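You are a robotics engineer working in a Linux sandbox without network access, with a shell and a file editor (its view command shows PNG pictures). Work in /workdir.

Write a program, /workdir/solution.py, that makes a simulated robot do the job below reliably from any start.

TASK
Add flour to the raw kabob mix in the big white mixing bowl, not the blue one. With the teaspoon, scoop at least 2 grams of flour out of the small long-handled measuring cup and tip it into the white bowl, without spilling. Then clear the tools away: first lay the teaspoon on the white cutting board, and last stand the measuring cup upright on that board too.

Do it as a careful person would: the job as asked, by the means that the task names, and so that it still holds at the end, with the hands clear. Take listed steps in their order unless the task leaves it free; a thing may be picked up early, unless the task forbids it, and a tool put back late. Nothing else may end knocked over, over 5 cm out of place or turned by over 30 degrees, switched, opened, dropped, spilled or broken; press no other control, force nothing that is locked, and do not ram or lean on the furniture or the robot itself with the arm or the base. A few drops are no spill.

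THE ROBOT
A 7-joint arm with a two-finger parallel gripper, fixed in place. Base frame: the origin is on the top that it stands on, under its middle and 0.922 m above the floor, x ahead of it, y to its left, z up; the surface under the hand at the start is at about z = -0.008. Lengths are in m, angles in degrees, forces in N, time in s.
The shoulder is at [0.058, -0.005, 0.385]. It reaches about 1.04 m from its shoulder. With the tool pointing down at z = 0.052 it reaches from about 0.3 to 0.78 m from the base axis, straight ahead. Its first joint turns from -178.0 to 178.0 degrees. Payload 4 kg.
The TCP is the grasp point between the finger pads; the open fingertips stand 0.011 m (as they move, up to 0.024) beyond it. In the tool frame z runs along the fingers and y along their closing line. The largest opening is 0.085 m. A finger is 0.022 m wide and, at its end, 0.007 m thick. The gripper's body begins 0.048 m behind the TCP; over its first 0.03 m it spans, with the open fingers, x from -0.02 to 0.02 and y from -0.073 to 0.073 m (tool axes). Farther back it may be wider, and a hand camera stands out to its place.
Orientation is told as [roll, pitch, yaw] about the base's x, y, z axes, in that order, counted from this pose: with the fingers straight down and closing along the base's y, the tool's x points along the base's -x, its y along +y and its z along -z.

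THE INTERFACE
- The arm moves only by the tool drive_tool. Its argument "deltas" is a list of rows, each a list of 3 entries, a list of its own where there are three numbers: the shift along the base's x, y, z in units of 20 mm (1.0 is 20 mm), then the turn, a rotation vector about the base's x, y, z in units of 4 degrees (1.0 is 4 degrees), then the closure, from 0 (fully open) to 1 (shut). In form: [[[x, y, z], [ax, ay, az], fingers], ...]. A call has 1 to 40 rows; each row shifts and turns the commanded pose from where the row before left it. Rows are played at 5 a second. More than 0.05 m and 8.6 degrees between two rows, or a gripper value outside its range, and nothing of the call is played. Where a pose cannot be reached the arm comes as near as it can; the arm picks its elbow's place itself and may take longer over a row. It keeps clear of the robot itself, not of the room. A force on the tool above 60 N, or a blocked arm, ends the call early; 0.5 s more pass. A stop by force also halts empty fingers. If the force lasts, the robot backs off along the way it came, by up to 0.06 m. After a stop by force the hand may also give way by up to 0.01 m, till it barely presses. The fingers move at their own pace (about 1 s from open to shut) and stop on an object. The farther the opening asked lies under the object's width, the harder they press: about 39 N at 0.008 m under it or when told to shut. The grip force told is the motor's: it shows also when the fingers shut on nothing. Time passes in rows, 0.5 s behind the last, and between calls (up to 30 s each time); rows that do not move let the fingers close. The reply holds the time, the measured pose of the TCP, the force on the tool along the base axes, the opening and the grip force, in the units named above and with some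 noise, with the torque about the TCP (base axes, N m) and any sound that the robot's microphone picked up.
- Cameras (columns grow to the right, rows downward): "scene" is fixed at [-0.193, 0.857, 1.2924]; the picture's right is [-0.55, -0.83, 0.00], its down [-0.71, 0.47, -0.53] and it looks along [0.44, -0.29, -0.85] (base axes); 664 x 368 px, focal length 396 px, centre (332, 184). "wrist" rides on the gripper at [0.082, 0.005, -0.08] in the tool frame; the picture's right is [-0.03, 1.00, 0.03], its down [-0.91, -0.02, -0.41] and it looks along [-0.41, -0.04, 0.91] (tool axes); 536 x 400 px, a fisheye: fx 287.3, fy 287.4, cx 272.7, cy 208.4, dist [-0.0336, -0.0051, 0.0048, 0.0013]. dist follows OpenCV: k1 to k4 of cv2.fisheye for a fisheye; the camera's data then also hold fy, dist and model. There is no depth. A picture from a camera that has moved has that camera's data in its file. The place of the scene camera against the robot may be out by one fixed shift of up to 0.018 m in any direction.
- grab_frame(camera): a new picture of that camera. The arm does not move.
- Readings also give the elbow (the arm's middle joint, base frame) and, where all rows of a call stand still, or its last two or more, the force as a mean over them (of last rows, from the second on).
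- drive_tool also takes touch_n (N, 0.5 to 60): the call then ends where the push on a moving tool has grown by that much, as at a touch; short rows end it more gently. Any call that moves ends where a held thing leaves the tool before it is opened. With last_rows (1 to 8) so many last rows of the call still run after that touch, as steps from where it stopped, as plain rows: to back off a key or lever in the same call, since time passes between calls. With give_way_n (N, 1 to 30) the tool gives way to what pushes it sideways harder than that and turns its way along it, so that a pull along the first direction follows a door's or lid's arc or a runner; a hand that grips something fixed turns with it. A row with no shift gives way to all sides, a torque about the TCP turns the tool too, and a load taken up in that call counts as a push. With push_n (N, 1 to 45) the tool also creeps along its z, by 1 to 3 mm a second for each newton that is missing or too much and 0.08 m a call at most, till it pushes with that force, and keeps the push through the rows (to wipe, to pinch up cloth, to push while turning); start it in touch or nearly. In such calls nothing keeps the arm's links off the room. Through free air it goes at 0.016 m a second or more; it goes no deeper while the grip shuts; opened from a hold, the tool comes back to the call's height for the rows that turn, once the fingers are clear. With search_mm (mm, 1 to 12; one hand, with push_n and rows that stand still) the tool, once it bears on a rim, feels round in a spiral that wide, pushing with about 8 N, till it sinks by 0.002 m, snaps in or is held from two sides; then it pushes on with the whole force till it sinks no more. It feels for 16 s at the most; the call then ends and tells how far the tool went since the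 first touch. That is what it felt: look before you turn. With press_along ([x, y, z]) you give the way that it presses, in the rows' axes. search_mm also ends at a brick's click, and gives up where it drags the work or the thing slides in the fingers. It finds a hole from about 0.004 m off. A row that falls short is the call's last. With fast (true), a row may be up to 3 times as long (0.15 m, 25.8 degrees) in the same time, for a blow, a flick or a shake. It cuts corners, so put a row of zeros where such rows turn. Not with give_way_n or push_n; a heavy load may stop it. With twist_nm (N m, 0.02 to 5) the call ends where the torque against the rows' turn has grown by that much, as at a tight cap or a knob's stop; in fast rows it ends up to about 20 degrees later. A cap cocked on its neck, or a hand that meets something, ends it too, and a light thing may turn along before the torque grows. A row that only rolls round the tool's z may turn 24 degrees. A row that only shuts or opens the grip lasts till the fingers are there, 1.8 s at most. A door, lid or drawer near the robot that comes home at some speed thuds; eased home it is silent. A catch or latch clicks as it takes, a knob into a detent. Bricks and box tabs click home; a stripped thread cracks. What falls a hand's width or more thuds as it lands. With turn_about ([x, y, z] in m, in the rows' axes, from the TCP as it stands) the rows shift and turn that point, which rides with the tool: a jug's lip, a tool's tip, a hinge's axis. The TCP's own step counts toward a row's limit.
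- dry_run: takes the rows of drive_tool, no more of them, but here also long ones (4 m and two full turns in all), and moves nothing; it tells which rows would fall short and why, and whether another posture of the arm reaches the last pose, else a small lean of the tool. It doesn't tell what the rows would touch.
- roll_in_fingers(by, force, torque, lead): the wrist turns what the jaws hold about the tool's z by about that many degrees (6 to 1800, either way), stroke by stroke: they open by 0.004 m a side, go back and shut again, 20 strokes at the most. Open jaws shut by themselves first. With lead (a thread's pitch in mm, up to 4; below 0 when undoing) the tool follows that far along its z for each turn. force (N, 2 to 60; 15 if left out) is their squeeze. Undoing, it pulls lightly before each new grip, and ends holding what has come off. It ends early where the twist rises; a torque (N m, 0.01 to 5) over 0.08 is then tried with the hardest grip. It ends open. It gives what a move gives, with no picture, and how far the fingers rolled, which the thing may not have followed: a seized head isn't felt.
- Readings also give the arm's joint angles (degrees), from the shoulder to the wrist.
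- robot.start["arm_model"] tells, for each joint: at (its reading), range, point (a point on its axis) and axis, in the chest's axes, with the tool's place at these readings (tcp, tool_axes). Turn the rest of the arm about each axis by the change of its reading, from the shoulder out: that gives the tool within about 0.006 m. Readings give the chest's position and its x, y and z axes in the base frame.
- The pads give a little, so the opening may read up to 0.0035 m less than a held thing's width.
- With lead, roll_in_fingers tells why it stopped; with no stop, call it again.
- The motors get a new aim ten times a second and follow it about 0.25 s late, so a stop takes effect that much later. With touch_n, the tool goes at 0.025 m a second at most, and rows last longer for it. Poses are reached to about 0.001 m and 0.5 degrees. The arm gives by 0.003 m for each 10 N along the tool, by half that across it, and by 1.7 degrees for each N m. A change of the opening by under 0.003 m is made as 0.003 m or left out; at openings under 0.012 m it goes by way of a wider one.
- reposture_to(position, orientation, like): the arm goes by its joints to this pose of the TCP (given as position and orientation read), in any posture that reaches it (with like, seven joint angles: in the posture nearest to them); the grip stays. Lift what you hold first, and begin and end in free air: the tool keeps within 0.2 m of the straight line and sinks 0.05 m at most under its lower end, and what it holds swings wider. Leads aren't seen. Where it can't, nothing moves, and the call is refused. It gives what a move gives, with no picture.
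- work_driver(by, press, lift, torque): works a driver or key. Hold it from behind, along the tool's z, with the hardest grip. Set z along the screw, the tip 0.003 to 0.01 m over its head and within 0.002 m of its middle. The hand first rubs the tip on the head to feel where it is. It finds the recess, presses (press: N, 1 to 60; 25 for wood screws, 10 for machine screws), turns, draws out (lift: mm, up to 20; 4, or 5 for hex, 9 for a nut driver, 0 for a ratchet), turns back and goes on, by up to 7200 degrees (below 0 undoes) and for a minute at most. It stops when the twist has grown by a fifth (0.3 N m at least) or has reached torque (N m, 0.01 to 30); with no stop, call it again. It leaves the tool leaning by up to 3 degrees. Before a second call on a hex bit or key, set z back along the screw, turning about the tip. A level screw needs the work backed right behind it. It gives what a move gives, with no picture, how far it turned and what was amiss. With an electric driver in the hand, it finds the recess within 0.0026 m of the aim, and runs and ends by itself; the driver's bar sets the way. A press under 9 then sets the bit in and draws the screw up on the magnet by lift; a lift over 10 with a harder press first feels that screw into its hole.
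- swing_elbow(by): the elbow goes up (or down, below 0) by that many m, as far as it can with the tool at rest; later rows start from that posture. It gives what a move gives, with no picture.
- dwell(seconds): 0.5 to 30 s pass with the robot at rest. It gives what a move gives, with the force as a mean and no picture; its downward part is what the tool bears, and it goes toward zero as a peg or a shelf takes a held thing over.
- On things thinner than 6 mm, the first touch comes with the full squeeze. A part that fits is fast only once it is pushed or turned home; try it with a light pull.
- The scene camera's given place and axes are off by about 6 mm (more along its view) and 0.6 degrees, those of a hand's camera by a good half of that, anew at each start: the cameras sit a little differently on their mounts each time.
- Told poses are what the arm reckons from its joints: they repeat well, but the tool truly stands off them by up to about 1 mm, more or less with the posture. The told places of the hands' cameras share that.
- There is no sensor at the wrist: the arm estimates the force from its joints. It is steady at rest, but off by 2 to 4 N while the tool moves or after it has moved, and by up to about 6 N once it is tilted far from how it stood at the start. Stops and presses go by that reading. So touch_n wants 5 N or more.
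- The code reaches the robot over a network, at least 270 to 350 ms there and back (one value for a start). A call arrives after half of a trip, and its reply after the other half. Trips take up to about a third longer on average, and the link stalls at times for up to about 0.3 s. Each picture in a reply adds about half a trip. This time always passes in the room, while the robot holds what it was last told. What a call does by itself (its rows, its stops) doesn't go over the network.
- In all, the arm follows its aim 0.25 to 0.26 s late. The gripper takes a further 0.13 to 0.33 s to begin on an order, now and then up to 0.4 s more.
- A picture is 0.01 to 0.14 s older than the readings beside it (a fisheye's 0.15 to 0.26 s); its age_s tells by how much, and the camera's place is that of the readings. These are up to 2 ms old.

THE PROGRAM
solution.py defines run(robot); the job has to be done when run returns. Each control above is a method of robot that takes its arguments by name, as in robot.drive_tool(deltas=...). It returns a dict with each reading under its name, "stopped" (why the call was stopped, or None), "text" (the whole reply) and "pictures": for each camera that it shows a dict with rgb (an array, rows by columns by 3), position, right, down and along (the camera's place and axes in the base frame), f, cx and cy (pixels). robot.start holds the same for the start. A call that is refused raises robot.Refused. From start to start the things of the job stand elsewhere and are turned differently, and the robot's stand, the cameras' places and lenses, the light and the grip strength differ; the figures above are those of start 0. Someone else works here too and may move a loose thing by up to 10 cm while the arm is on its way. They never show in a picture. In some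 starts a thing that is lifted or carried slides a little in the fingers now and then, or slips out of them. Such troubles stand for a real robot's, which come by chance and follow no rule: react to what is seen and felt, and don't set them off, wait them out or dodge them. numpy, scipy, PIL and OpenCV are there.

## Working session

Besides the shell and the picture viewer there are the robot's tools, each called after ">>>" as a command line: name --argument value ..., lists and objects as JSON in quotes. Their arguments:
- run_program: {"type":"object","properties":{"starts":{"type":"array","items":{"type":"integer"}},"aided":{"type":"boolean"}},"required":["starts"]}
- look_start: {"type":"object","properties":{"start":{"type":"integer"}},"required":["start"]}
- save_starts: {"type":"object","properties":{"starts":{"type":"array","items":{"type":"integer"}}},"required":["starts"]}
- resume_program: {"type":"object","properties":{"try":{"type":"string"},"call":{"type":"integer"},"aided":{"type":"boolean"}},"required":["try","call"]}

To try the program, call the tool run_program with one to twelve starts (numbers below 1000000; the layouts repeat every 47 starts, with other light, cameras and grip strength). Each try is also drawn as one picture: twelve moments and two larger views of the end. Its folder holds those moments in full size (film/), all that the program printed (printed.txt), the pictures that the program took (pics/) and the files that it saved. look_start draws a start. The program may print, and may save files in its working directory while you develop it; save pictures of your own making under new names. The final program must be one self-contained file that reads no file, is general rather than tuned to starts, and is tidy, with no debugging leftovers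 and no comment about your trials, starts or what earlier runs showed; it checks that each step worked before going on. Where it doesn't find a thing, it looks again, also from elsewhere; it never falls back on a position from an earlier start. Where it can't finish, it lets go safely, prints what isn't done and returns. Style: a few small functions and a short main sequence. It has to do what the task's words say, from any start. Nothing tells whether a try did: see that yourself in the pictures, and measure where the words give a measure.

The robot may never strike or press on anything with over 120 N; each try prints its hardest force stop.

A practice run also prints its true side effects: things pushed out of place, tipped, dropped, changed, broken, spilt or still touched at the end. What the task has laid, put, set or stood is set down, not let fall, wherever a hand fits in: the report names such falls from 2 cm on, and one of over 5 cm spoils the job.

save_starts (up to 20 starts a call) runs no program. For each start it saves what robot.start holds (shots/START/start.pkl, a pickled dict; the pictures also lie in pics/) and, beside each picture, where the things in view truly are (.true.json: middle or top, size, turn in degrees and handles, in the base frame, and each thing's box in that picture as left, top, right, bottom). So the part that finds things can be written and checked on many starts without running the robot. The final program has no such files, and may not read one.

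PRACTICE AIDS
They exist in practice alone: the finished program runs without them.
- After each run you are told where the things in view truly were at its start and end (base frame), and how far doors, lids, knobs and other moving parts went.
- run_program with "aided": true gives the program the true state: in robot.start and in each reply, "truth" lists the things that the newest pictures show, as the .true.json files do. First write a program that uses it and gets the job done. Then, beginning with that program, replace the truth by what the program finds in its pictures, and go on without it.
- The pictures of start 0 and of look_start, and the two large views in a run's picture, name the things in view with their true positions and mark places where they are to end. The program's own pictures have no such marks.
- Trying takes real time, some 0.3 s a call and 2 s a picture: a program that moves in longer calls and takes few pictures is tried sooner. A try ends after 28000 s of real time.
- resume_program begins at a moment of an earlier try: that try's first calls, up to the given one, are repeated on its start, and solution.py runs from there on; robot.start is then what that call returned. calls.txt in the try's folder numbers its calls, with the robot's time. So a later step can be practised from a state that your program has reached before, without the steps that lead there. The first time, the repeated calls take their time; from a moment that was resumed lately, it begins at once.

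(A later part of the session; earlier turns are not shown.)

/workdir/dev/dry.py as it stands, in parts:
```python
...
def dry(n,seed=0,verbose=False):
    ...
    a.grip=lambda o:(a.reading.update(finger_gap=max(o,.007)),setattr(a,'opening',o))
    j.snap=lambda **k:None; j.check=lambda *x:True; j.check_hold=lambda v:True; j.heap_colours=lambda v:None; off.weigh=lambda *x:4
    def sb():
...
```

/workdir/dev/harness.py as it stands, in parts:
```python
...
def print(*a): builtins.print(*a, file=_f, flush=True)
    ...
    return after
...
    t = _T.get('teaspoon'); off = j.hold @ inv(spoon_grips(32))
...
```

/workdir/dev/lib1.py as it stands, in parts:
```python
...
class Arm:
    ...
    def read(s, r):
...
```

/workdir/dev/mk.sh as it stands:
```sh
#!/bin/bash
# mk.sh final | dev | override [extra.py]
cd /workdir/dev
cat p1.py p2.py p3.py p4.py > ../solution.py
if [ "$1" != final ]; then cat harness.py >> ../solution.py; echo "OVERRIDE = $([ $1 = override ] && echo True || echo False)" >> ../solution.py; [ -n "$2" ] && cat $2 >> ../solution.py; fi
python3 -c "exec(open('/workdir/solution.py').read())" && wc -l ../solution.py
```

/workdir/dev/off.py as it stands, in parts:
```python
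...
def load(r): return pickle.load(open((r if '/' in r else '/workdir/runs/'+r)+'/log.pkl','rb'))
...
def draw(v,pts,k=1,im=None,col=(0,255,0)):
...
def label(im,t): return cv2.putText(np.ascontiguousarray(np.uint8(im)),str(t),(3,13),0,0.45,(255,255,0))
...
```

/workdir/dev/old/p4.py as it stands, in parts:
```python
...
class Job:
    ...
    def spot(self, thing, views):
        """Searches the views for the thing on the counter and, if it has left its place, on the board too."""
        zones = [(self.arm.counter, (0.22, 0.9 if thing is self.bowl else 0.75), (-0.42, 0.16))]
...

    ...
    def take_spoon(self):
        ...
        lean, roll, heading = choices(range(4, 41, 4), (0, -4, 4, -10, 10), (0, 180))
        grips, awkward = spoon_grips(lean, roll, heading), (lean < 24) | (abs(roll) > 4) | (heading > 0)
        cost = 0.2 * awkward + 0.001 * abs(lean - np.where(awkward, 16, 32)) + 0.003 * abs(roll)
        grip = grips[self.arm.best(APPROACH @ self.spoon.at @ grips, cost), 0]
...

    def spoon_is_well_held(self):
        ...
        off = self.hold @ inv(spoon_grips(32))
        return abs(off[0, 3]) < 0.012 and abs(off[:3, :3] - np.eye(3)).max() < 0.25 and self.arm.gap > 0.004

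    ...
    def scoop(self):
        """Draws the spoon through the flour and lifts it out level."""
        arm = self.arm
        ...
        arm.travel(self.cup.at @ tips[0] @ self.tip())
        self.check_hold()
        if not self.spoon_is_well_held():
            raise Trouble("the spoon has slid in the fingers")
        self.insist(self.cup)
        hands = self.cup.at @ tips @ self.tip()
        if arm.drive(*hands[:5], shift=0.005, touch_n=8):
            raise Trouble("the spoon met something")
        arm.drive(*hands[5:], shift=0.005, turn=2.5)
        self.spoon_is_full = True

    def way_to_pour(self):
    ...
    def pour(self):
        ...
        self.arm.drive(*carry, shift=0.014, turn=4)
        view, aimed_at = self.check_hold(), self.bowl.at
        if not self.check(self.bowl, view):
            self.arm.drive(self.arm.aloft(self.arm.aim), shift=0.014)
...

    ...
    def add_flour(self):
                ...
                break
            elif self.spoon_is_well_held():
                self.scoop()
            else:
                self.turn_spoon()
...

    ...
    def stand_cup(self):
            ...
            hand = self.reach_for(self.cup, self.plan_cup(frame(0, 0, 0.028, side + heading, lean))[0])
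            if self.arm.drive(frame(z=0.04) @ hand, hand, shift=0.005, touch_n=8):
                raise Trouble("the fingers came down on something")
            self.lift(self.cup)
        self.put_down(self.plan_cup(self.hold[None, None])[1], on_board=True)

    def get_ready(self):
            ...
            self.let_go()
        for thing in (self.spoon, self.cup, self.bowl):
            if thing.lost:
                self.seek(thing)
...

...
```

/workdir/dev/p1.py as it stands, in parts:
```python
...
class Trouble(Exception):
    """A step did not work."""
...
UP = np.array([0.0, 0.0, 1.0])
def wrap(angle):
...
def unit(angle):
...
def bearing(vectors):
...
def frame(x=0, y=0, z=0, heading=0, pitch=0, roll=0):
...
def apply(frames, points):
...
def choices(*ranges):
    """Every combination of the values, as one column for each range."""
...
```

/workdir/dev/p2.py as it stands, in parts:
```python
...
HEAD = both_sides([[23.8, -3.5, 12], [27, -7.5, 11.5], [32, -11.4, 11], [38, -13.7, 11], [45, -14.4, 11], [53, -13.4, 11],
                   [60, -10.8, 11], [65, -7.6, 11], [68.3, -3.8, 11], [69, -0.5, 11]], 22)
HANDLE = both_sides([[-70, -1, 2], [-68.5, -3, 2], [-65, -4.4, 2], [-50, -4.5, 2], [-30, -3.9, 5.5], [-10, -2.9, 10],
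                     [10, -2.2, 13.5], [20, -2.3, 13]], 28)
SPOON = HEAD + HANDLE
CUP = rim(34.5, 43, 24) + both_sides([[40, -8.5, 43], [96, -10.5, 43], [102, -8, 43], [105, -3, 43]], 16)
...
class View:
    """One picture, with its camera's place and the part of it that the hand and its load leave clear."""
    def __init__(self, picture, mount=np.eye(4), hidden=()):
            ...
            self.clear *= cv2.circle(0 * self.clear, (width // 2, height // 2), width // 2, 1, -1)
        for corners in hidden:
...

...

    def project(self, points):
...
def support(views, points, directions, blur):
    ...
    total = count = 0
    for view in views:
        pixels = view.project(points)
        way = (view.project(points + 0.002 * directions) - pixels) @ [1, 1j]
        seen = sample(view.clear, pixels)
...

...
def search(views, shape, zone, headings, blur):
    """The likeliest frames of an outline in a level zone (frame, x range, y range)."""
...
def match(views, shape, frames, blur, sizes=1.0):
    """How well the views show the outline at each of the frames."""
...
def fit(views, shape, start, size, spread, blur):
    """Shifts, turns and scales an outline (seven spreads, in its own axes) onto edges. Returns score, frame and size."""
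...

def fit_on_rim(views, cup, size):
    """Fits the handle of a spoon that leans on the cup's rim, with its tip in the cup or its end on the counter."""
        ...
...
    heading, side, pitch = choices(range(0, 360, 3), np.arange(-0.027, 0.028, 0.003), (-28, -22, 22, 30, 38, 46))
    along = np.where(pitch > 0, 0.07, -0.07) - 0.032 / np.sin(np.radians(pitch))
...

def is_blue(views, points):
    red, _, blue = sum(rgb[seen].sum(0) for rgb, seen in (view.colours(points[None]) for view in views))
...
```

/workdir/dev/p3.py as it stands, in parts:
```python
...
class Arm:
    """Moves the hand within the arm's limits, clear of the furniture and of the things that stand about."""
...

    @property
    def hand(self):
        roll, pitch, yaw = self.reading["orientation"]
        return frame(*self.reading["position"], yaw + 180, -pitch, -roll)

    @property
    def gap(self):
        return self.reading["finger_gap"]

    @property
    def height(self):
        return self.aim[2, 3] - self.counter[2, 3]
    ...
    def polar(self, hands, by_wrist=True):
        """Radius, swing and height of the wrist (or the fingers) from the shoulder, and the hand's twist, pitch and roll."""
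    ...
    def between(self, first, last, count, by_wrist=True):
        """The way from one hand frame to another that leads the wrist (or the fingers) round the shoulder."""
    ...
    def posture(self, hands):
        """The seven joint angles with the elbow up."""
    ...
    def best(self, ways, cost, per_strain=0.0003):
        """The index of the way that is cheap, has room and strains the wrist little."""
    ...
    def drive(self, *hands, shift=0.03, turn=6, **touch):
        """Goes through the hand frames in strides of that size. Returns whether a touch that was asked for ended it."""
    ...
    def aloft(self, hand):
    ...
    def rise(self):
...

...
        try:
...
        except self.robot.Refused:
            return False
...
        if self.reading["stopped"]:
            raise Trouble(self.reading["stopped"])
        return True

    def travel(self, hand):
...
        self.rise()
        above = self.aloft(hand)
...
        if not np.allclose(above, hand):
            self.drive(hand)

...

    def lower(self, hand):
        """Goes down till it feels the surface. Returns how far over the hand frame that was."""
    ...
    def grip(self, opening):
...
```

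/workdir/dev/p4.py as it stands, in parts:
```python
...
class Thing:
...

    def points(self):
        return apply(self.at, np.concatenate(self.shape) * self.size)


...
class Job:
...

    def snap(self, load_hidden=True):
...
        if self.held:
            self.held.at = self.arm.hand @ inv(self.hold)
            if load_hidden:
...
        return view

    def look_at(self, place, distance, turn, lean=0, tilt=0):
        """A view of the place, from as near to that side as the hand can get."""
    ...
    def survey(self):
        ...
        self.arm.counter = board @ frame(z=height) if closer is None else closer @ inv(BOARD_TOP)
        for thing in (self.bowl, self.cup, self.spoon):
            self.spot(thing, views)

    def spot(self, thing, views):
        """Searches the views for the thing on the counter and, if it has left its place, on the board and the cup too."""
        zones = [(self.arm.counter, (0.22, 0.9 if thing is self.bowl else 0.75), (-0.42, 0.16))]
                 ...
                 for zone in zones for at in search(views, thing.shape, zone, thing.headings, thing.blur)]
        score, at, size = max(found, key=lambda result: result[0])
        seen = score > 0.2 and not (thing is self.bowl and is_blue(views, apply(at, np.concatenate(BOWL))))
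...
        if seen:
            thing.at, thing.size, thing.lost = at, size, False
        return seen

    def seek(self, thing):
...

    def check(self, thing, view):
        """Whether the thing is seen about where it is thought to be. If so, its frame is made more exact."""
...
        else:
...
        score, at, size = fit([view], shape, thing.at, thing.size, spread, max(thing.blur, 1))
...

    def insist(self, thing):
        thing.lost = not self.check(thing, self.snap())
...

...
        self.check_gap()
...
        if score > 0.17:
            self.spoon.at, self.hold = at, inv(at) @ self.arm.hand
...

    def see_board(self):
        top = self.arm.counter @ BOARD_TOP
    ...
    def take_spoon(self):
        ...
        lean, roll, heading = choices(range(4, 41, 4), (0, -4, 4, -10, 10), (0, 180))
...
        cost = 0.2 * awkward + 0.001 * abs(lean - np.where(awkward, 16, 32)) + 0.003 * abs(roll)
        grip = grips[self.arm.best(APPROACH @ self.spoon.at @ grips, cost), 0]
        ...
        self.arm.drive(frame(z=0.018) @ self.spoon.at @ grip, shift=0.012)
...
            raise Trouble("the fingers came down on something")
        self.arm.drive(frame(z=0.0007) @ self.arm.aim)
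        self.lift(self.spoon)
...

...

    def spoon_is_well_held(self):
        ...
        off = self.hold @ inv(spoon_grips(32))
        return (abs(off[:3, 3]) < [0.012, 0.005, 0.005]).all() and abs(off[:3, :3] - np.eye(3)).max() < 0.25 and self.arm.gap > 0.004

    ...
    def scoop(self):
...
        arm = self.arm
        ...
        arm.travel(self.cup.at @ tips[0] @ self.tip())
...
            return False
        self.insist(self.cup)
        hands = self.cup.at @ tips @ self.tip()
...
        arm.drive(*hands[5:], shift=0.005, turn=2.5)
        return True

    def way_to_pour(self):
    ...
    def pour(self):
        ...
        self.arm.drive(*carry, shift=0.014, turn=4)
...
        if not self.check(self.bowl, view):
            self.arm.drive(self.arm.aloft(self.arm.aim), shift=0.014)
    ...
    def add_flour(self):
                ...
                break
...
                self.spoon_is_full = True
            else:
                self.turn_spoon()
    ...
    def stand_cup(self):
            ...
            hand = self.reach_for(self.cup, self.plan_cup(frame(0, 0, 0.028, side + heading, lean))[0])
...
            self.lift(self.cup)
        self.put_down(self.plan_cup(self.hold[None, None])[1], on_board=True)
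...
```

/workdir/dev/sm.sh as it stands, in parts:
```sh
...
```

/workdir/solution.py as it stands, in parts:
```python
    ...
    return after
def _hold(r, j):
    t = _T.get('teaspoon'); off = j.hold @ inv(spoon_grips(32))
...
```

```bash
cd /workdir/dev && export OMP_NUM_THREADS=1 && python3 - <<'E'
def sub(s,a,b):
    assert s.count(a)==1,(s.count(a),a); return s.replace(a,b)
s=open('p2.py').read()
s=sub(s,'''        for corners in hidden:
            cv2.fillConvexPoly(self.clear, cv2.convexHull(np.int32(self.project(corners))), 0)
''','''        for corners in hidden:
            self.hide(corners)

    def hide(self, corners, margin=0):
        corners = np.concatenate([corners + margin * unit(angle) for angle in range(0, 360, 45)])
        cv2.fillConvexPoly(self.clear, cv2.convexHull(np.int32(self.project(corners).round())), 0)
''')
open('p2.py','w').write(s)

s=open('p3.py').read()
a=s.index('    def travel(self'); b=s.index('    def lower(self')
s=s[:a]+'''    def reposture(self, hand):
        """Goes by the joints to the hand frame, with the elbow up. Returns whether the robot found a way."""
        _, swing, _, twist, pitch, roll = map(float, self.polar(hand))
        try:
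            self.reading = self.robot.reposture_to(position=hand[:3, 3].tolist(), like=self.posture(hand).tolist(),
                                                   orientation=[-roll, -pitch, wrap(swing + twist + 180)])
        except self.robot.Refused:
            return False
        self.aim = self.hand if self.reading["stopped"] else hand
        if self.reading["stopped"]:
            raise Trouble(self.reading["stopped"])
        return True

    def travel(self, hand):
        """Goes up, across at once or else in stages, and down to the hand frame."""
        self.rise()
        above = self.aloft(hand)
        if not self.reposture(above):
            for stage in self.between(self.aim, above, 4)[1:]:
                if not self.reposture(stage):
                    self.drive(stage)
        if not np.allclose(above, hand):
            self.drive(hand)

    def creep(self, *hands):
        """Goes slowly through hand frames where it is to touch nothing."""
        if self.drive(*hands, shift=0.005, touch_n=8):
            raise Trouble("the hand met something")

'''+s[b:]
open('p3.py','w').write(s)

s=open('p4.py').read()
s=sub(s,'''    def points(self):
        return apply(self.at, np.concatenate(self.shape) * self.size)
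''','''    @property
    def pitch(self):
        return -np.degrees(np.arcsin(self.at[2, 0]))

    @property
    def leans(self):
        return abs(self.pitch) > 5

    def points(self, parts=slice(None)):
        return apply(self.at, np.concatenate(self.shape[parts]) * self.size)
''')
a=s.index('    def snap(self'); b=s.index('    def look_at(self')
s=s[:a]+'''    def snap(self, load_hidden=True):
        view = View(self.robot.grab_frame(camera="wrist")["pictures"]["wrist"], self.mount, self.arm.outline())
        if self.held:
            self.held.at = self.arm.hand @ inv(self.hold)
            if load_hidden:
                view.hide(self.held.points(), 0.006)
        return view

'''+s[b:]
s=sub(s,'''        if seen:
            thing.at, thing.size, thing.lost = at, size, False
        return seen
''','''        if thing is self.spoon and thing.at is not None and not self.cup.lost:
            if not seen or norm(apply(inv(self.cup.at) @ at, np.concatenate(SPOON))[:, :2], axis=1).min() < 0.025:
                score, at, size = fit_on_rim(views, self.cup.at, thing.size)
                seen = score > 0.22
        if seen:
            thing.at, thing.size, thing.lost = at, size, False
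        return seen
''')
s=sub(s,'''on the counter and, if it has left its place, on the board too."""''','''on the counter and, if it has left its place, on the board and the cup too."""''')
a=s.index('    def check(self'); b=s.index('    def insist(self')
s=s[:a]+'''    def check(self, thing, view):
        """Whether the thing is seen about where it is thought to be. If so, its frame is made more exact."""
        if thing is not self.spoon:
            shape, spread, least = thing.shape[:2], [0.004 * thing.blur] * 2 + [0] * 5, 0.22
        elif thing.leans:
            shape, spread, least = HANDLE, [0.003, 0.003, 0, 2, 0, 0, 0], 0.11
        else:
            shape, spread, least = SPOON, [0.003, 0.003, 0, 2, 0, 10, 0.015], 0.11
        score, at, size = fit([view], shape, thing.at, thing.size, spread, max(thing.blur, 1))
        if score > least:
            thing.at = frame(*at[:3, 3], bearing(at[:, 0]), thing.pitch) @ frame(y=-0.008 * at[2, 1])
            thing.size, thing.roll = size, np.degrees(at[2, 1])
        return score > least

'''+s[b:]
a=s.index('    def check_hold(self'); b=s.index('    def see_board(self')
s=s[:a]+'''    def check_hold(self, view):
        """Whether the spoon is seen about where the fingers are thought to hold it. If so, the hold is made more exact."""
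        self.check_gap()
        score, at, _ = fit([view], [np.concatenate(HEAD)], self.spoon.at, self.spoon.size, [0.007, 0.001, 0.0007, 1, 1.2, 2, 0], 1)
        if score > 0.17:
            self.spoon.at, self.hold = at, inv(at) @ self.arm.hand
        return score > 0.17

'''+s[b:]
s=sub(s,'''        grips, awkward = spoon_grips(lean, roll, heading), (lean < 24) | (abs(roll) > 4) | (heading > 0)
''','''        grips = frame(z=-0.007 * self.spoon.leans) @ spoon_grips(lean, roll, heading)
        awkward = (lean < 24) | (abs(roll) > 4) | (heading > 0)
''')
s=sub(s,'''        if self.arm.lower(self.spoon.at @ grip) > 0.005:
            raise Trouble("the fingers came down on something")
        self.arm.drive(frame(z=0.0007) @ self.arm.aim)
        self.lift(self.spoon)
''','''        if self.spoon.leans:
            self.arm.creep(self.spoon.at @ grip)
        elif self.arm.lower(self.spoon.at @ grip) > 0.005:
            raise Trouble("the fingers came down on something")
        self.arm.drive(frame(z=0.0007) @ self.arm.aim)
        self.lift(self.spoon)
        if self.spoon.leans:
            self.empty_spoon()

    def empty_spoon(self):
        """Tips back into the cup what a spoon that leaned on it has brought along."""
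        turn, = choices(range(-60, 61, 15))
        share, pitch = np.linspace(0, 1, 12), self.spoon.pitch
        ways = frame(*self.cup.at[:3, 3] + 0.06 * UP, bearing(self.spoon.at[:, 0]) + share * turn, pitch + share * (78 - pitch)) @ self.tip()
        self.arm.drive(*ways[self.arm.best(ways, abs(turn) * 0.0002)], shift=0.01, turn=4)
''')
s=sub(s,'''        return abs(off[0, 3]) < 0.012 and abs''','''        return (abs(off[:3, 3]) < [0.012, 0.005, 0.005]).all() and abs''')
s=sub(s,'''        self.check_hold()
        if not self.spoon_is_well_held():
            raise Trouble("the spoon has slid in the fingers")
''','''        if not (self.check_hold(self.snap(load_hidden=False)) and self.spoon_is_well_held()):
            return False
''')
s=sub(s,'''        if arm.drive(*hands[:5], shift=0.005, touch_n=8):
            raise Trouble("the spoon met something")
        arm.drive(*hands[5:], shift=0.005, turn=2.5)
        self.spoon_is_full = True
''','''        arm.creep(*hands[:5])
        arm.drive(*hands[5:], shift=0.005, turn=2.5)
        return True
''')
s=sub(s,'''"""Draws the spoon through the flour and lifts it out level."""''','''"""Draws the spoon through the flour and lifts it out level. Returns False if the spoon sits too badly for that."""''')
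s=sub(s,'''            elif self.spoon_is_well_held():
                self.scoop()
''','''            elif self.spoon_is_well_held() and self.scoop():
                self.spoon_is_full = True
''')
s=sub(s,'''        view, aimed_at = self.check_hold(), self.bowl.at
''','''        view, aimed_at = self.snap(load_hidden=False), self.bowl.at
        self.check_hold(view)
''')
s=sub(s,'''            if self.arm.drive(frame(z=0.04) @ hand, hand, shift=0.005, touch_n=8):
                raise Trouble("the fingers came down on something")
''','''            self.arm.creep(frame(z=0.04) @ hand, hand)
''')
s=sub(s,"        for thing in (self.spoon, self.cup, self.bowl):\n            if thing.lost","        for thing in (self.bowl, self.cup, self.spoon):\n            if thing.lost")
open('p4.py','w').write(s)

s=open('harness.py').read(); s=s.replace("def _hold(r, j):","def _hold(r, j, v):"); open('harness.py','w').write(s)
s=open('dry.py').read(); s=s.replace("j.check_hold=lambda:None","j.check_hold=lambda v:True"); open('dry.py','w').write(s)
s=open('p2.py').read()
s=sub(s,'''    heading, side, pitch = choices(''','''    for view in views:
        view.hide(apply(cup, np.concatenate(CUP[2:])), 0.004)
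    heading, side, pitch = choices(''')
open('p2.py','w').write(s)
s=open('p4.py').read()
s=sub(s,'''    def points(self, parts=slice(None)):
        return apply(self.at, np.concatenate(self.shape[parts]) * self.size)''','''    def points(self):
        return apply(self.at, np.concatenate(self.shape) * self.size)''')
open('p4.py','w').write(s)
E
(python3 t13.py > o13.txt &) ; python3 t12.py; sleep 15; cat o13.txt
```

```text
start10 0.51 flat 0.20 [-60.  40.  -0.] -60.0 38 [ 0.8 -0.6  1.9] 1.5s
start11 0.39 flat 0.19 [-47.  26.   1.] -47.0 24 [0.8 1.5 1.7] 1.4s
start27 0.43 flat 0.27 [165.  55.  -1.] 158.0 27 [10.3  0.6  5.1] 1.4s
_start4 0.44 flat 0.18 [-71.  36.  -2.] -71.0 34 [ 0.  -0.3  1.8] 1.4s
_start5 0.27 flat 0.14 [-51.  32.  -4.] -52.0 32 [13.1  0.8  0.9] 1.4s
_start6 0.40 flat 0.15 [-52.  36.  -3.] -51.0 36 [-1.2 -0.7 -0.2] 1.5s
/014_start1 12 rim 0.28 flat 0.26 flat-handle 0.29 [-155.   54.   -2.] dist 0.063
/014_start1 18 rim 0.17 flat 0.34 flat-handle 0.34 [-148.  -28.   -1.] dist 0.066
/014_start1 24 rim 0.17 flat 0.34 flat-handle 0.34 [ 41. -38.  -1.] dist 0.065
014_start13 10 rim 0.36 flat 0.30 flat-handle 0.29 [ 37. -44.   3.] dist 0.086
014_start20 10 rim 0.40 flat 0.36 flat-handle 0.30 [-164.  -50.    0.] dist 0.176
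014_start20 20 rim 0.36 flat 0.37 flat-handle 0.35 [139. -30.  -1.] dist 0.212
014_start33 10 rim 0.43 flat 0.38 flat-handle 0.52 [-104.  -33.   -1.] dist 0.131
018_start60 16 rim 0.36 flat 0.35 flat-handle 0.30 [ 34. -46.   1.] dist 0.108
/018_start8 10 rim 0.31 flat 0.35 flat-handle 0.33 [ 61. -34.   1.] dist 0.110
```

```bash
cd /workdir/dev && cat > t14.py <<'E'
from off import *
rows=[]
for r,i in [('014_start20',10),('014_start20',20),('014_start33',10),('018_start60',16),('014_start1',12),('018_start8',25)]:
    L=load(r); V=[view(l) for l in L[i:i+3]]; l=L[i+2]
    sc,at,size=fit_on_rim(V,l['est']['measuring cup'][0],l['est']['teaspoon'][1])
    row=[]
    for v in V:
        im=draw(v,apply(at,np.concatenate(HANDLE))[::2],2); c=(v.project(at[None,:3,3])[0]*2).astype(int); im=np.pad(im,((160,160),(160,160),(0,0)))
        row.append(label(im[c[1]+40:c[1]+280,c[0]+40:c[0]+280],r[-7:]+' %.2f'%sc))
    rows.append(np.hstack(row))
cv2.imwrite('m.png',np.vstack([np.hstack(rows[i:i+2]) for i in (0,2,4)])[...,::-1])
E
python3 t14.py
```

```text
(no output)
```

View /workdir/dev/m.png

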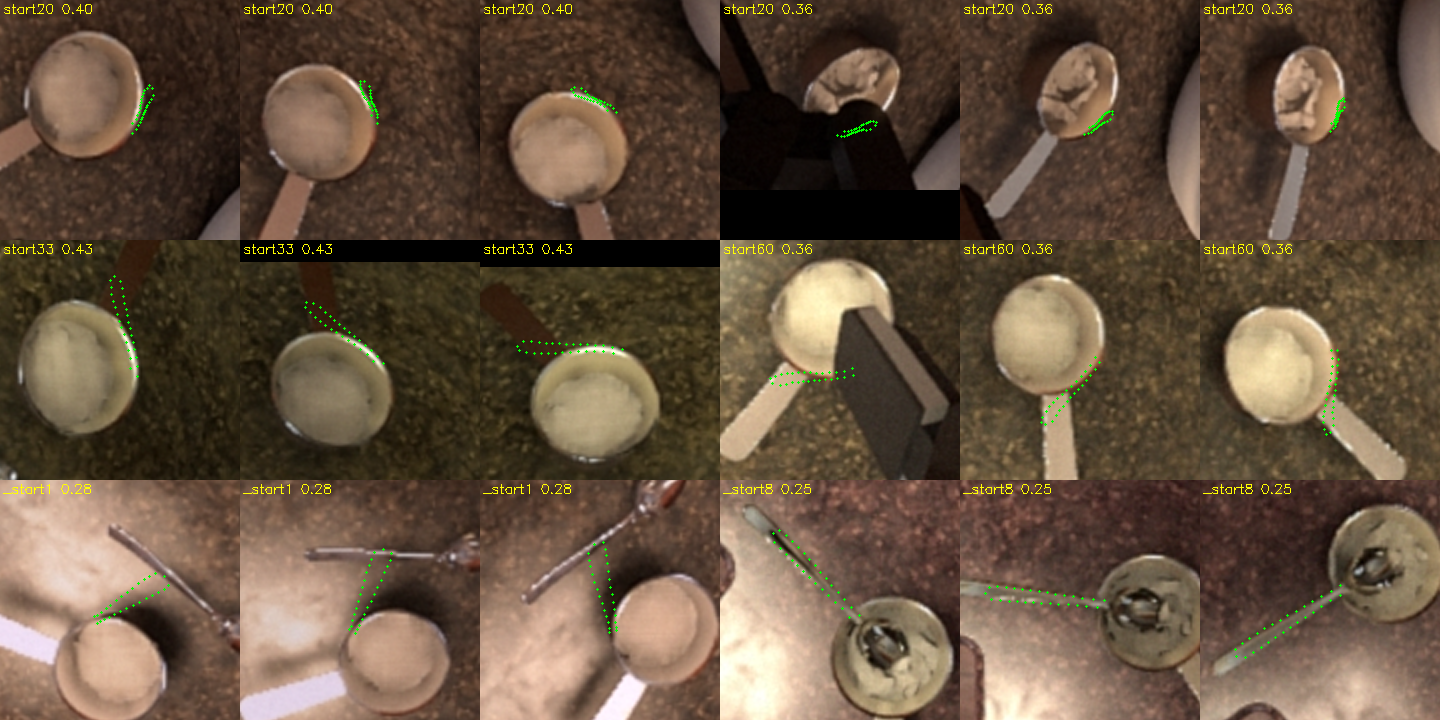

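```bash
cd /workdir/dev && export OMP_NUM_THREADS=1 && sed -i 's/view.hide(apply(cup, np.concatenate(CUP\[2:\])), 0.004)/view.hide(apply(cup, np.concatenate(CUP[:2])), 0.006)/; s/np.arange(-0.027, 0.028, 0.003)/np.arange(-0.018, 0.019, 0.003)/' p2.py && (python3 t13.py > o13.txt &) ; python3 t12.py; sleep 35; cat o13.txt
```

```text
start10 0.50 flat 0.22 [-60.  41.  -0.] -60.0 38 [ 1.  -0.5  2.5] 1.3s
start11 0.38 flat 0.19 [-47.  26.  -0.] -47.0 24 [0.4 1.3 2.1] 1.3s
start27 0.36 flat 0.25 [157.  31.   0.] 158.0 27 [0.3 1.7 4.6] 1.3s
_start4 0.42 flat 0.18 [-71.  34.  -0.] -71.0 34 [-0.4 -0.3  0.9] 1.3s
_start5 0.30 flat 0.14 [-52.  41.  -0.] -52.0 32 [1.4 1.2 4.8] 1.3s
_start6 0.40 flat 0.15 [-51.  40.  -2.] -51.0 36 [-1.4 -1.2  2.8] 1.3s
/014_start1 12 rim 0.22 flat 0.26 flat-handle 0.29 [-16. -24.  -1.] dist 0.063
/014_start1 18 rim 0.27 flat 0.34 flat-handle 0.34 [-27. -26.  -0.] dist 0.066
/014_start1 24 rim 0.25 flat 0.34 flat-handle 0.34 [-23. -29.  -0.] dist 0.065
014_start13 10 rim 0.25 flat 0.30 flat-handle 0.29 [ 57. -23.   0.] dist 0.086
014_start20 10 rim 0.33 flat 0.36 flat-handle 0.30 [ 31. -32.  -1.] dist 0.176
014_start20 20 rim 0.22 flat 0.37 flat-handle 0.35 [ 61. -30.  -1.] dist 0.212
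014_start33 10 rim 0.33 flat 0.38 flat-handle 0.52 [172. -42.  -1.] dist 0.131
018_start60 16 rim 0.28 flat 0.35 flat-handle 0.30 [ 71. -28.   1.] dist 0.108
/018_start8 10 rim 0.20 flat 0.35 flat-handle 0.33 [101. -30.  -0.] dist 0.110
/018_start8 25 rim 0.24 flat 0.16 flat-handle 0.25 [ 93. -32.  -1.] dist 0.173
/018_start8 31 rim 0.20 flat 0.29 flat-handle 0.31 [101. -32.  -1.] dist 0.112
019_start27 16 rim 0.23 flat 0.34 flat-handle 0.33 [ 86. -31.  -1.] dist 0.189
/019_start5 10 rim 0.20 flat 0.34 flat-handle 0.34 [  4. -32.   1.] dist 0.203
```

```bash
cd /workdir/dev && export OMP_NUM_THREADS=1 && cat > t15.py <<'E'
from off import *
from multiprocessing import Pool
def onrim(views,cup,size,shape,pitches):
    heading, side, pitch = choices(range(0, 360, 3), np.arange(-0.021, 0.022, 0.003), pitches)
    along = np.where(pitch > 0, 0.07 - 0.035 / np.sin(np.radians(pitch)), -0.07 - 0.032 / np.sin(np.radians(pitch)))
    frames = (cup @ frame(heading=heading) @ frame(-np.sqrt(0.035 ** 2 - side ** 2), side, 0.043, 0, pitch) @ frame(-along, 0, -0.011))[:, 0]
    starts = frames[np.argsort(-match(views, shape, frames, 1.0))[:8]]
    return max((fit(views, shape, at, size, [0.006, 0.002, 0.002, 2, 3, 0, 0], 0.75) for at in starts), key=lambda result: result[0])
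def one(c):
    r,i=c; L=load(r); V=[view(l) for l in L[i:][:3]]; l=L[i:][2]; cup,size=l['est']['measuring cup'][0],l['est']['teaspoon'][1]
    fl=max((fit(V,SPOON,a,1.0,[.002,.002,0,2,0,0,.012],.75) for a in search(V,SPOON,(l['counter'],(.22,.75),(-.42,.16)),range(0,360,3),.75)),key=lambda x:x[0])
    out='%12s %3d flat %.2f'%(r,i,fl[0]); t=l['truth'].get('teaspoon')
    for shape in (SPOON,[HEAD[0][:9],HEAD[1][-9:]]+HANDLE):
        sc,at,_=onrim(V,cup,size,shape,(-26,-22,-18,22,27,32,37,42))
        out+=' | %.2f %s'%(sc,Rotation.from_matrix(at[:3,:3]).as_euler('ZYX',degrees=True).round()[:2])
        if i<0: out+=' %s %s'%(t['tilt'],((apply(inv(at),[t['centre']])[0]-[0,0,.007])*1000).round())
    return out
C=[('019_start%d'%n,-3) for n in (10,11,27,4,5,6)]+[('018_start8',25),('014_start1',12),('014_start1',18),('014_start13',10),('014_start20',10),('014_start20',20),('014_start33',10),('018_start60',16),('018_start8',10),('019_start27',16),('019_start5',10)]
cv2.setNumThreads(1)
with Pool(2) as p: print('\n'.join(p.map(one,C,1)))
E
python3 t15.py
```

```text
 019_start10  -3 flat 0.20 | 0.21 [-61.  42.] 38 [ 6. -1.  5.] | 0.32 [-61.  50.] 38 [-3.  0.  9.]
 019_start11  -3 flat 0.19 | 0.26 [-47.  22.] 24 [-1.  1.  1.] | 0.38 [-47.  26.] 24 [-2.  1.  1.]
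 019_start27  -3 flat 0.27 | 0.34 [160.  32.] 27 [7. 1. 4.] | 0.37 [160.  36.] 27 [5. 1. 5.]
  019_start4  -3 flat 0.18 | 0.25 [-70.  39.] 34 [-4. -1.  2.] | 0.41 [-71.  33.] 34 [-1. -0.  1.]
  019_start5  -3 flat 0.14 | 0.21 [-52.  37.] 32 [14.  2.  7.] | 0.21 [-52.  43.] 32 [4. 2. 6.]
  019_start6  -3 flat 0.15 | 0.16 [-54.  43.] 36 [11.  0.  8.] | 0.37 [-51.  36.] 36 [-2. -1.  1.]
  018_start8  25 flat 0.24 | 0.24 [-46.  36.] | 0.24 [-46. -21.]
  014_start1  12 flat 0.26 | 0.14 [-58.  44.] | 0.18 [-60.  46.]
  014_start1  18 flat 0.34 | 0.12 [-26. -26.] | 0.12 [180. -23.]
 014_start13  10 flat 0.30 | 0.12 [-20. -22.] | 0.13 [ 38. -22.]
 014_start20  10 flat 0.36 | 0.13 [ 40. -23.] | 0.17 [133. -25.]
 014_start20  20 flat 0.37 | 0.15 [127. -21.] | 0.26 [130. -23.]
 014_start33  10 flat 0.38 | 0.14 [172. -28.] | 0.20 [-158.  -22.]
 018_start60  16 flat 0.35 | 0.12 [-12. -23.] | 0.14 [-110.  -19.]
  018_start8  10 flat 0.35 | 0.11 [ 44. -25.] | 0.14 [-31.  45.]
 019_start27  16 flat 0.34 | 0.12 [134. -18.] | 0.16 [-81.  44.]
  019_start5  10 flat 0.34 | 0.15 [19. 45.] | 0.20 [17. 44.]
```

```bash
cd /workdir/dev && export OMP_NUM_THREADS=1 && python3 - <<'E'
def sub(s,a,b):
    assert s.count(a)==1,(s.count(a),a); return s.replace(a,b)
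s=open('p2.py').read()
a=s.index('def fit_on_rim'); b=s.index('def is_blue')
s=s[:a]+'''def fits_on_rim(views, cup, heading, size):
    """Fits the handle of a spoon that leans on the cup's rim, with its tip in the cup or its end on the counter."""
    turn, side, pitch = choices(range(-24, 25, 2), np.arange(-0.018, 0.019, 0.002), (-26, -21, 22, 27, 32, 37, 42))
    along = np.where(pitch > 0, 0.07, -0.07) - 0.034 / np.sin(np.radians(pitch))
    frames = frame(*cup[:3, 3], heading + turn) @ frame(-0.034, side, 0.043, 0, pitch) @ frame(-along, 0, -0.011)
    starts = frames[np.argsort(-match(views, HANDLE, frames[:, 0], 1))[:8], 0]
    return [fit(views, HANDLE, at, size, [0.008, 0.002, 0.002, 2, 3, 0, 0], 0.75) for at in starts]


'''+s[b:]
open('p2.py','w').write(s)
s=open('p4.py').read()
a=s.index('        if thing is self.spoon and thing.at is not None and not self.cup.lost'); b=s.index('        if seen:\n            thing.at, thing.size, thing.lost')
s=s[:a]+s[b:]
s=sub(s,'''        score, at, size = max(found,''','''        if thing is self.spoon and thing.at is not None and norm((inv(self.cup.at) @ thing.at @ frame(0.05))[:2, 3]) < 0.06:
            found += fits_on_rim(views, self.cup.at, bearing(thing.at[:, 0]), thing.size)
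        score, at, size = max(found,''')
open('p4.py','w').write(s)
s=open('t12.py').read()
s=s.replace("fit_on_rim(V,l['est']['measuring cup'][0],l['est']['teaspoon'][1])","max(fits_on_rim(V,l['est']['measuring cup'][0],bearing(l['est']['teaspoon'][0][:,0]),l['est']['teaspoon'][1]),key=lambda x:x[0])")
open('t12.py','w').write(s)
E
python3 t12.py
cat > x_drop.py <<'E'
_KS = [12, 7, 17, 22, 27]
_d0 = Arm.drive
def _drive(a, *hands, **k):
    if k.get('turn') == 2.5 and _KS:
        n = _KS.pop(0); _d0(a, *hands[:n - 4], **k); a.grip(0.02); print('    DROP', n)
        j = _J[0]; j.held.at = a.hand @ inv(j.hold); j.held.lost = True; j.let_go(); raise Trouble('test drop')
    return _d0(a, *hands, **k)
Arm.drive = _drive
_r1 = run
def run(robot):
    n = int(abs(robot.start['position'][0]) * 1e4 + abs(robot.start['position'][1]) * 1e4) % 5; _KS[:] = _KS[n:n + 1]
    _r1(robot)
E
./mk.sh dev x_drop.py; python3 dry.py 'range(36)' '[0]' | grep -e FAIL -e REACH
```

```text
start10 0.50 flat 0.20 [-60.  40.  -1.] -60.0 38 [ 1.  -0.6  2.4] 1.1s
start11 0.39 flat 0.19 [-47.  25.   0.] -47.0 24 [0.7 1.5 1.4] 1.1s
start27 0.38 flat 0.27 [161.  43.  -0.] 158.0 27 [12.8  1.2  4.6] 0.9s
_start4 0.44 flat 0.18 [-71.  35.  -0.] -71.0 34 [-0.4 -0.4  1.4] 0.9s
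_start5 0.27 flat 0.14 [-50.  31.   1.] -52.0 32 [-2.2  0.1  1.8] 0.9s
_start6 0.40 flat 0.15 [-52.  37.  -0.] -51.0 36 [-1.1 -0.8  0.9] 0.9s
989 ../solution.py
27 0 cupb 0.035 takeon:14 FAIL scoop the hand has no room
```

>>> run_program --starts '[4,5,6,10,11]' --aided true

```text
start 4: the program ran to its end; ended at 348 s after 138 calls; force stops 0; side effects: none; picture: runs/020_start4/film.png
truly, at the start (base frame, m): teaspoon middle [0.592, 0.402, 0.0], turned 103.0 degrees; measuring cup of flour middle [0.544, 0.265, 0.015], turned -113.0 degrees; mixing bowl middle [0.752, 0.107, 0.05], turned -17.0 degrees; cutting board middle [0.397, 0.737, -0.002], turned -49.0 degrees; bamboo skewer middle [0.479, 0.543, 0.006], turned 39.0 degrees; bamboo skewer middle [0.468, 0.552, 0.006], turned 41.0 degrees; bamboo skewer middle [0.477, 0.55, 0.006], turned 40.0 degrees; bamboo skewer middle [0.465, 0.559, 0.006], turned 42.0 degrees; bamboo skewer middle [0.463, 0.566, 0.006], turned 43.0 degrees; piece of green pepper middle [0.431, 0.64, 0.016], turned -110.0 degrees
truly, at the end (base frame, m): teaspoon middle [0.256, 0.776, 0.011], turned 44.0 degrees; measuring cup of flour middle [0.343, 0.619, 0.026], turned -50.0 degrees; mixing bowl middle [0.752, 0.107, 0.05], turned -17.0 degrees; cutting board middle [0.397, 0.737, -0.002], turned -49.0 degrees; short zucchini piece middle [0.356, 0.73, 0.016], turned -176.0 degrees; piece of green pepper middle [0.394, 0.681, 0.012], turned -51.0 degrees; piece of green pepper middle [0.404, 0.72, 0.017], turned -84.0 degrees; piece of green pepper middle [0.431, 0.64, 0.016], turned -110.0 degrees; piece of green pepper middle [0.4, 0.756, 0.023], turned -95.0 degrees; piece of green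 pepper middle [0.427, 0.725, 0.012], turned -24.0 degrees; piece of green pepper middle [0.35, 0.775, 0.012], turned -55.0 degrees; piece of green pepper middle [0.449, 0.698, 0.013], turned -74.0 degrees; piece of green pepper middle [0.418, 0.765, 0.018], turned -133.0 degrees; piece of green pepper middle [0.47, 0.657, 0.016], turned -112.0 degrees; piece of green pepper middle [0.399, 0.787, 0.015], turned -121.0 degrees; tomato wedge middle [0.49, 0.642, 0.018], turned 111.0 degrees

start 5: the program ran to its end; ended at 373 s after 167 calls; force stops 0; side effects: none; picture: runs/020_start5/film.png
truly, at the start (base frame, m): teaspoon middle [0.485, 0.409, -0.002], turned 52.0 degrees; measuring cup of flour middle [0.644, 0.368, 0.013], turned -174.0 degrees; mixing bowl middle [0.746, 0.081, 0.049], turned 53.0 degrees; cutting board middle [0.324, 0.714, -0.003], turned -47.0 degrees; bamboo skewer middle [0.414, 0.527, 0.004], turned 41.0 degrees; bamboo skewer middle [0.411, 0.534, 0.004], turned 42.0 degrees; bamboo skewer middle [0.402, 0.535, 0.004], turned 43.0 degrees; bamboo skewer middle [0.399, 0.542, 0.004], turned 44.0 degrees; bamboo skewer middle [0.397, 0.549, 0.004], turned 45.0 degrees; tomato wedge middle [0.418, 0.622, 0.017], turned 113.0 degrees; piece of red onion middle [0.505, 0.62, 0.01], turned 53.0 degrees; piece of green pepper middle [0.362, 0.621, 0.013], turned -109.0 degrees; piece of green pepper middle [0.399, 0.637, 0.015], turned -112.0 degrees
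truly, at the end (base frame, m): teaspoon middle [0.657, 0.399, 0.036], turned -53.0 degrees; measuring cup of flour middle [0.645, 0.367, 0.013], turned -174.0 degrees; mixing bowl middle [0.746, 0.081, 0.049], turned 53.0 degrees; cutting board middle [0.324, 0.715, -0.003], turned -47.0 degrees; piece of green pepper middle [0.327, 0.733, 0.022], turned -94.0 degrees; piece of green pepper middle [0.332, 0.698, 0.016], turned -83.0 degrees; piece of green pepper middle [0.342, 0.742, 0.016], turned -131.0 degrees; piece of green pepper middle [0.354, 0.703, 0.011], turned -23.0 degrees; short zucchini piece middle [0.284, 0.708, 0.015], turned -174.0 degrees; piece of green pepper middle [0.323, 0.763, 0.013], turned -120.0 degrees; piece of green pepper middle [0.376, 0.677, 0.011], turned -72.0 degrees; piece of green pepper middle [0.373, 0.774, 0.013], turned -119.0 degrees; piece of green pepper middle [0.324, 0.66, 0.011], turned -50.0 degrees; tomato wedge middle [0.413, 0.741, 0.018], turned -82.0 degrees; piece of green pepper middle [0.422, 0.685, 0.018], turned -81.0 degrees; piece of green pepper middle [0.276, 0.752, 0.011], turned -55.0 degrees
truly, parts that move: head of the pepper mill turns from 0 (shut) to 360 (open) degrees: -0 at the start, -0 to -0 on the way, -0 at the end

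start 6: the program ran to its end; ended at 371 s after 149 calls; force stops 0; side effects: none; picture: runs/020_start6/film.png
truly, at the start (base frame, m): teaspoon middle [0.415, 0.506, 0.001], turned 51.0 degrees; measuring cup of flour middle [0.505, 0.438, 0.016], turned 7.0 degrees; mixing bowl middle [0.695, 0.215, 0.051], turned 46.0 degrees; cutting board middle [0.214, 0.784, 0.0], turned -38.0 degrees; raw kabob mix middle [0.694, 0.215, 0.02]; potted orchid middle [0.821, 0.065, 0.495], turned -24.0 degrees; pillar candle middle [0.781, -0.066, 0.361], turned -11.0 degrees; pastry brush middle [0.415, -0.022, 0.0], turned 138.0 degrees
truly, at the end (base frame, m): teaspoon middle [0.06, 0.759, 0.013], turned 122.0 degrees; measuring cup of flour middle [0.188, 0.654, 0.028], turned -38.0 degrees; mixing bowl middle [0.695, 0.215, 0.051], turned 46.0 degrees; cutting board middle [0.214, 0.784, 0.0], turned -38.0 degrees; piece of green pepper middle [0.221, 0.729, 0.014], turned -41.0 degrees; short zucchini piece middle [0.176, 0.77, 0.018], turned -166.0 degrees; piece of green pepper middle [0.264, 0.697, 0.017], turned -100.0 degrees; piece of green pepper middle [0.224, 0.77, 0.019], turned -73.0 degrees; piece of green pepper middle [0.214, 0.803, 0.024], turned -85.0 degrees; piece of green pepper middle [0.245, 0.779, 0.014], turned -14.0 degrees; piece of green pepper middle [0.271, 0.756, 0.014], turned -63.0 degrees; piece of green pepper middle [0.162, 0.813, 0.014], turned -45.0 degrees; piece of green pepper middle [0.299, 0.721, 0.017], turned -103.0 degrees; piece of green pepper middle [0.23, 0.815, 0.019], turned -122.0 degrees; bamboo skewer middle [0.307, 0.632, 0.008], turned 53.0 degrees; piece of green pepper middle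 [0.208, 0.833, 0.017], turned -111.0 degrees

start 10: the program ran to its end; ended at 507 s after 197 calls; force stops 0; side effects: none; picture: runs/020_start10/film.png
truly, at the start (base frame, m): teaspoon middle [0.6, 0.498, 0.005], turned -27.0 degrees; measuring cup of flour middle [0.574, 0.343, 0.02], turned -20.0 degrees; mixing bowl middle [0.724, 0.144, 0.056], turned 34.0 degrees; cutting board middle [0.341, 0.76, 0.004], turned -47.0 degrees; piece of green pepper middle [0.342, 0.704, 0.019], turned -49.0 degrees; short zucchini piece middle [0.302, 0.753, 0.023], turned -175.0 degrees; piece of green pepper middle [0.382, 0.664, 0.021], turned -108.0 degrees
truly, at the end (base frame, m): teaspoon middle [0.184, 0.766, 0.017], turned 122.0 degrees; measuring cup of flour middle [0.293, 0.663, 0.032], turned -25.0 degrees; mixing bowl middle [0.724, 0.144, 0.056], turned 34.0 degrees; cutting board middle [0.341, 0.76, 0.004], turned -47.0 degrees; short zucchini piece middle [0.302, 0.753, 0.023], turned -175.0 degrees; piece of green pepper middle [0.342, 0.704, 0.019], turned -49.0 degrees; piece of green pepper middle [0.35, 0.743, 0.023], turned -83.0 degrees; piece of green pepper middle [0.382, 0.664, 0.021], turned -108.0 degrees; piece of green pepper middle [0.343, 0.779, 0.03], turned -93.0 degrees; piece of green pepper middle [0.293, 0.798, 0.018], turned -55.0 degrees; piece of green pepper middle [0.372, 0.748, 0.018], turned -22.0 degrees; piece of green pepper middle [0.395, 0.721, 0.019], turned -72.0 degrees; piece of green pepper middle [0.359, 0.788, 0.025], turned -132.0 degrees; piece of green pepper middle [0.419, 0.681, 0.022], turned -111.0 degrees; piece of green pepper middle [0.341, 0.81, 0.021], turned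 -119.0 degrees; tomato wedge middle [0.439, 0.666, 0.024], turned 113.0 degrees

start 11: the program ran to its end; ended at 393 s after 166 calls; force stops 0; side effects: none; picture: runs/020_start11/film.png
truly, at the start (base frame, m): teaspoon middle [0.457, 0.534, 0.004], turned 42.0 degrees; measuring cup of flour middle [0.535, 0.461, 0.019], turned 100.0 degrees; mixing bowl middle [0.729, 0.244, 0.054], turned -100.0 degrees; cutting board middle [0.254, 0.83, 0.003], turned -39.0 degrees
truly, at the end (base frame, m): teaspoon middle [0.099, 0.816, 0.016], turned 131.0 degrees; measuring cup of flour middle [0.225, 0.715, 0.031], turned -25.0 degrees; mixing bowl middle [0.729, 0.244, 0.054], turned -100.0 degrees; cutting board middle [0.254, 0.83, 0.003], turned -39.0 degrees; piece of green pepper middle [0.262, 0.776, 0.017], turned -41.0 degrees; short zucchini piece middle [0.216, 0.817, 0.021], turned -167.0 degrees; piece of green pepper middle [0.305, 0.743, 0.019], turned -101.0 degrees; piece of green pepper middle [0.266, 0.814, 0.022], turned -72.0 degrees; piece of green pepper middle [0.254, 0.848, 0.028], turned -84.0 degrees; piece of green pepper middle [0.286, 0.824, 0.017], turned -15.0 degrees; piece of green pepper middle [0.202, 0.859, 0.017], turned -47.0 degrees; piece of green pepper middle [0.311, 0.8, 0.017], turned -64.0 degrees; piece of green pepper middle [0.339, 0.764, 0.02], turned -104.0 degrees; piece of green pepper middle [0.27, 0.86, 0.022], turned -121.0 degrees; bamboo skewer middle [0.348, 0.677, 0.011], turned 53.0 degrees; piece of green pepper middle [0.247, 0.877, 0.02], turned -111.0 degrees
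```

```bash
cd /workdir && dev/sm.sh '020*' | cut -c1-190 | awk '/^==/{n=0} n++<14'; echo; sed -n '/DROP/,$p' runs/020_start5/dbg.txt | cut -c1-150 | head -60
```

```text
== 020_start10 END 506.6 3.9892 w: 1.83 0.73 0.38 0.39 0.66 low: -0.2 6.2 -1.3 0.0 1.3 0.5 unch: 0.99 0.97 z: -0.0012 -0.002
   #11 add_flour/scoop/insist Trouble: test drop
   #24 attempt/add_flour/pour     REFUSED reposture_to it found no way there; nothing moved
   #28 attempt/add_flour/pour     REFUSED reposture_to it found no way there; nothing moved
== 020_start11 END 393.0 3.7753 w: 2.74 1.04 low: 0.9 7.3 0.9 -0.3 0.9 2.4 0.6 unch: 1.0 0.97 z: -0.003 -0.003
   #11 add_flour/scoop/insist Trouble: test drop
== 020_start4 END 348.3 4.4912 w: 4.49 low: 0.5 7.2 -0.7 0.1 -0.0 0.2 unch: 0.96 0.87 z: -0.007 -0.007
   #11 add_flour/scoop/insist Trouble: test drop
== 020_start5 END 372.7 0.0 w: low: -0.3 -0.3 14.1 19.8 17.8 3.3 13.7 19.8 unch: z: -0.0086 -0.009
   #9 take_spoon/lift/insist     STOPPED drive_tool stopped in row 5: the held thing left the tool; the commanded pose is now the measured one [59.0, 58.2, 27.4, 114.4, -132.7, 33.5, 132.6]
   #9 take_spoon/lift/insist Trouble: stopped in row 5: the held thing left the tool; the commanded pose is now the measured one
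   #16 add_flour/scoop/insist Trouble: test drop
   #21 take_spoon/level_spoon/insist Trouble: the fingers came down on something
   #22 take_spoon/reach_for/insist Trouble: the fingers came down on something
   #24 take_spoon/lift/insist     check teaspoon False [0.06] ([-301.3, 47.8, -26.6], -43.1, -0.043) -14
   #24 take_spoon/lift/insist Trouble: the teaspoon is not where it was
   #29 take_spoon/level_spoon/insist Trouble: the fingers came down on something
   #30 take_spoon/reach_for/insist     check teaspoon False [0.09] ([-464.5, 25.3, -26.6], 136.3, -0.012) 5
   #30 take_spoon/reach_for/insist Trouble: the teaspoon is not where it was
   #33 get_ready/seek/look_at Trouble: the hand has no room
   #33 get_ready/seek/look_at Trouble: the hand has no room
   #33 get_ready/seek/look_at Trouble: the hand has no room
== 020_start6 END 370.7 3.5846 w: 2.97 0.62 low: -0.5 0.8 7.1 0.2 0.1 0.6 unch: 0.98 0.97 z: -0.005 -0.006
   #12 add_flour/scoop/insist Trouble: test drop

    DROP 22
Trouble: test drop
#17 get_ready/seek/look_at 182.7 [ 20  58  -3  52 -22  68  55] 0.0853
#18 get_ready/seek/look_at 189.3 [ 32  36  -1 120   1 -13   0] 0.0853
#19 get_ready/seek/look_at 194.9 [ 47  56   0  56  25  66 -56] 0.0853
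    spot teaspoon True [0.32 0.25 0.25] ([-294.9, 43.6, -26.6], -45.9, 0.002) 4
    best take_spoon room 30 [[-16.0, 46.0, 39.0], [-18.0, 42.0, 41.0]]
#20 take_spoon/reach_for/insist 207.5 [ 50  74  -3  41 -12  45  38] 0.0853
    check teaspoon True [0.17] ([-304.0, 43.5, -26.6], -47.1, -0.019) 12
    lower 14.1
#21 take_spoon/level_spoon/insist 220.9 [ 51  74  -3  40 -12  46  36] 0.05
    check teaspoon True [0.15] ([-304.4, 43.3, -26.6], -46.1, -0.03) -4
    lower 19.8
Trouble: the fingers came down on something
    best take_spoon room 30 [[-16.0, 46.0, 38.0], [-17.0, 42.0, 39.0]]
#22 take_spoon/reach_for/insist 240.8 [ 51  74  -3  40 -13  45  37] 0.0853
    check teaspoon True [0.18] ([-302.8, 47.3, -26.6], -42.3, -0.035) -7
    lower 17.8
Trouble: the fingers came down on something
    best take_spoon room 26 [[-17.0, 49.0, 42.0], [-18.0, 46.0, 44.0]]
#23 take_spoon/reach_for/insist 261.7 [ 50  76  -3  36 -14  49  42] 0.0853
    check teaspoon True [0.2] ([-301.3, 47.8, -26.6], -43.1, -0.043) -14
    lower 3.3
#24 take_spoon/lift/insist 273.4 [ 50  81  -3  35 -14  44  42] 0.0239
    check teaspoon False [0.06] ([-301.3, 47.8, -26.6], -43.1, -0.043) -14
Trouble: the teaspoon is not where it was
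#25 get_ready/seek/look_at 284.0 [ 41  60  -2  53 -29  58  63] 0.0853
#26 get_ready/seek/look_at 292.2 [ 56  42   1 103  34  -2 -34] 0.0853
#27 get_ready/seek/look_at 297.4 [ 68  64   1  39  25  69 -53] 0.0853
    spot teaspoon True [0.24 0.23 0.23] ([-461.3, 22.8, -26.6], 145.8, -0.006) -14
    best take_spoon room 28 [[-27.0, 39.0, 50.0], [-29.0, 36.0, 52.0]]
#28 take_spoon/reach_for/insist 310.2 [ 58  76  -4  41 -23  38  49] 0.0853
    check teaspoon True [0.18] ([-462.8, 24.3, -26.6], 141.5, -0.008) -34
    lower 13.7
#29 take_spoon/level_spoon/insist 322.7 [ 60  74  -2  44 -22  36  43] 0.0504
    check teaspoon True [0.11] ([-464.5, 25.3, -26.6], 136.3, -0.012) 5
    lower 19.8
Trouble: the fingers came down on something
    best take_spoon room 28 [[-20.0, 33.0, 35.0], [-22.0, 29.0, 38.0]]
#30 take_spoon/reach_for/insist 343.2 [ 61  74  -4  46 -16  32  33] 0.0853
    check teaspoon False [0.09] ([-464.5, 25.3, -26.6], 136.3, -0.012) 5
Trouble: the teaspoon is not where it was
#31 get_ready/seek/look_at 351.1 [ 56  63   0  45 -28  59  42] 0.0853
#32 get_ready/seek/look_at 356.5 [66 47 -1 93 -3  4  4] 0.0853
#33 get_ready/seek/look_at 361.1 [ 79  66   1  39  28  64 -57] 0.0853
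    spot teaspoon True [0.26 0.23 0.22] ([-661.1, -8.7, -26.6], 79.0, -0.003) 5
Trouble: the hand has no room
Trouble: the hand has no room
Trouble: the hand has no room
Not done: adding the flour, laying the teaspoon on the board, standing the cup on the board
END 372.7 0.0
```

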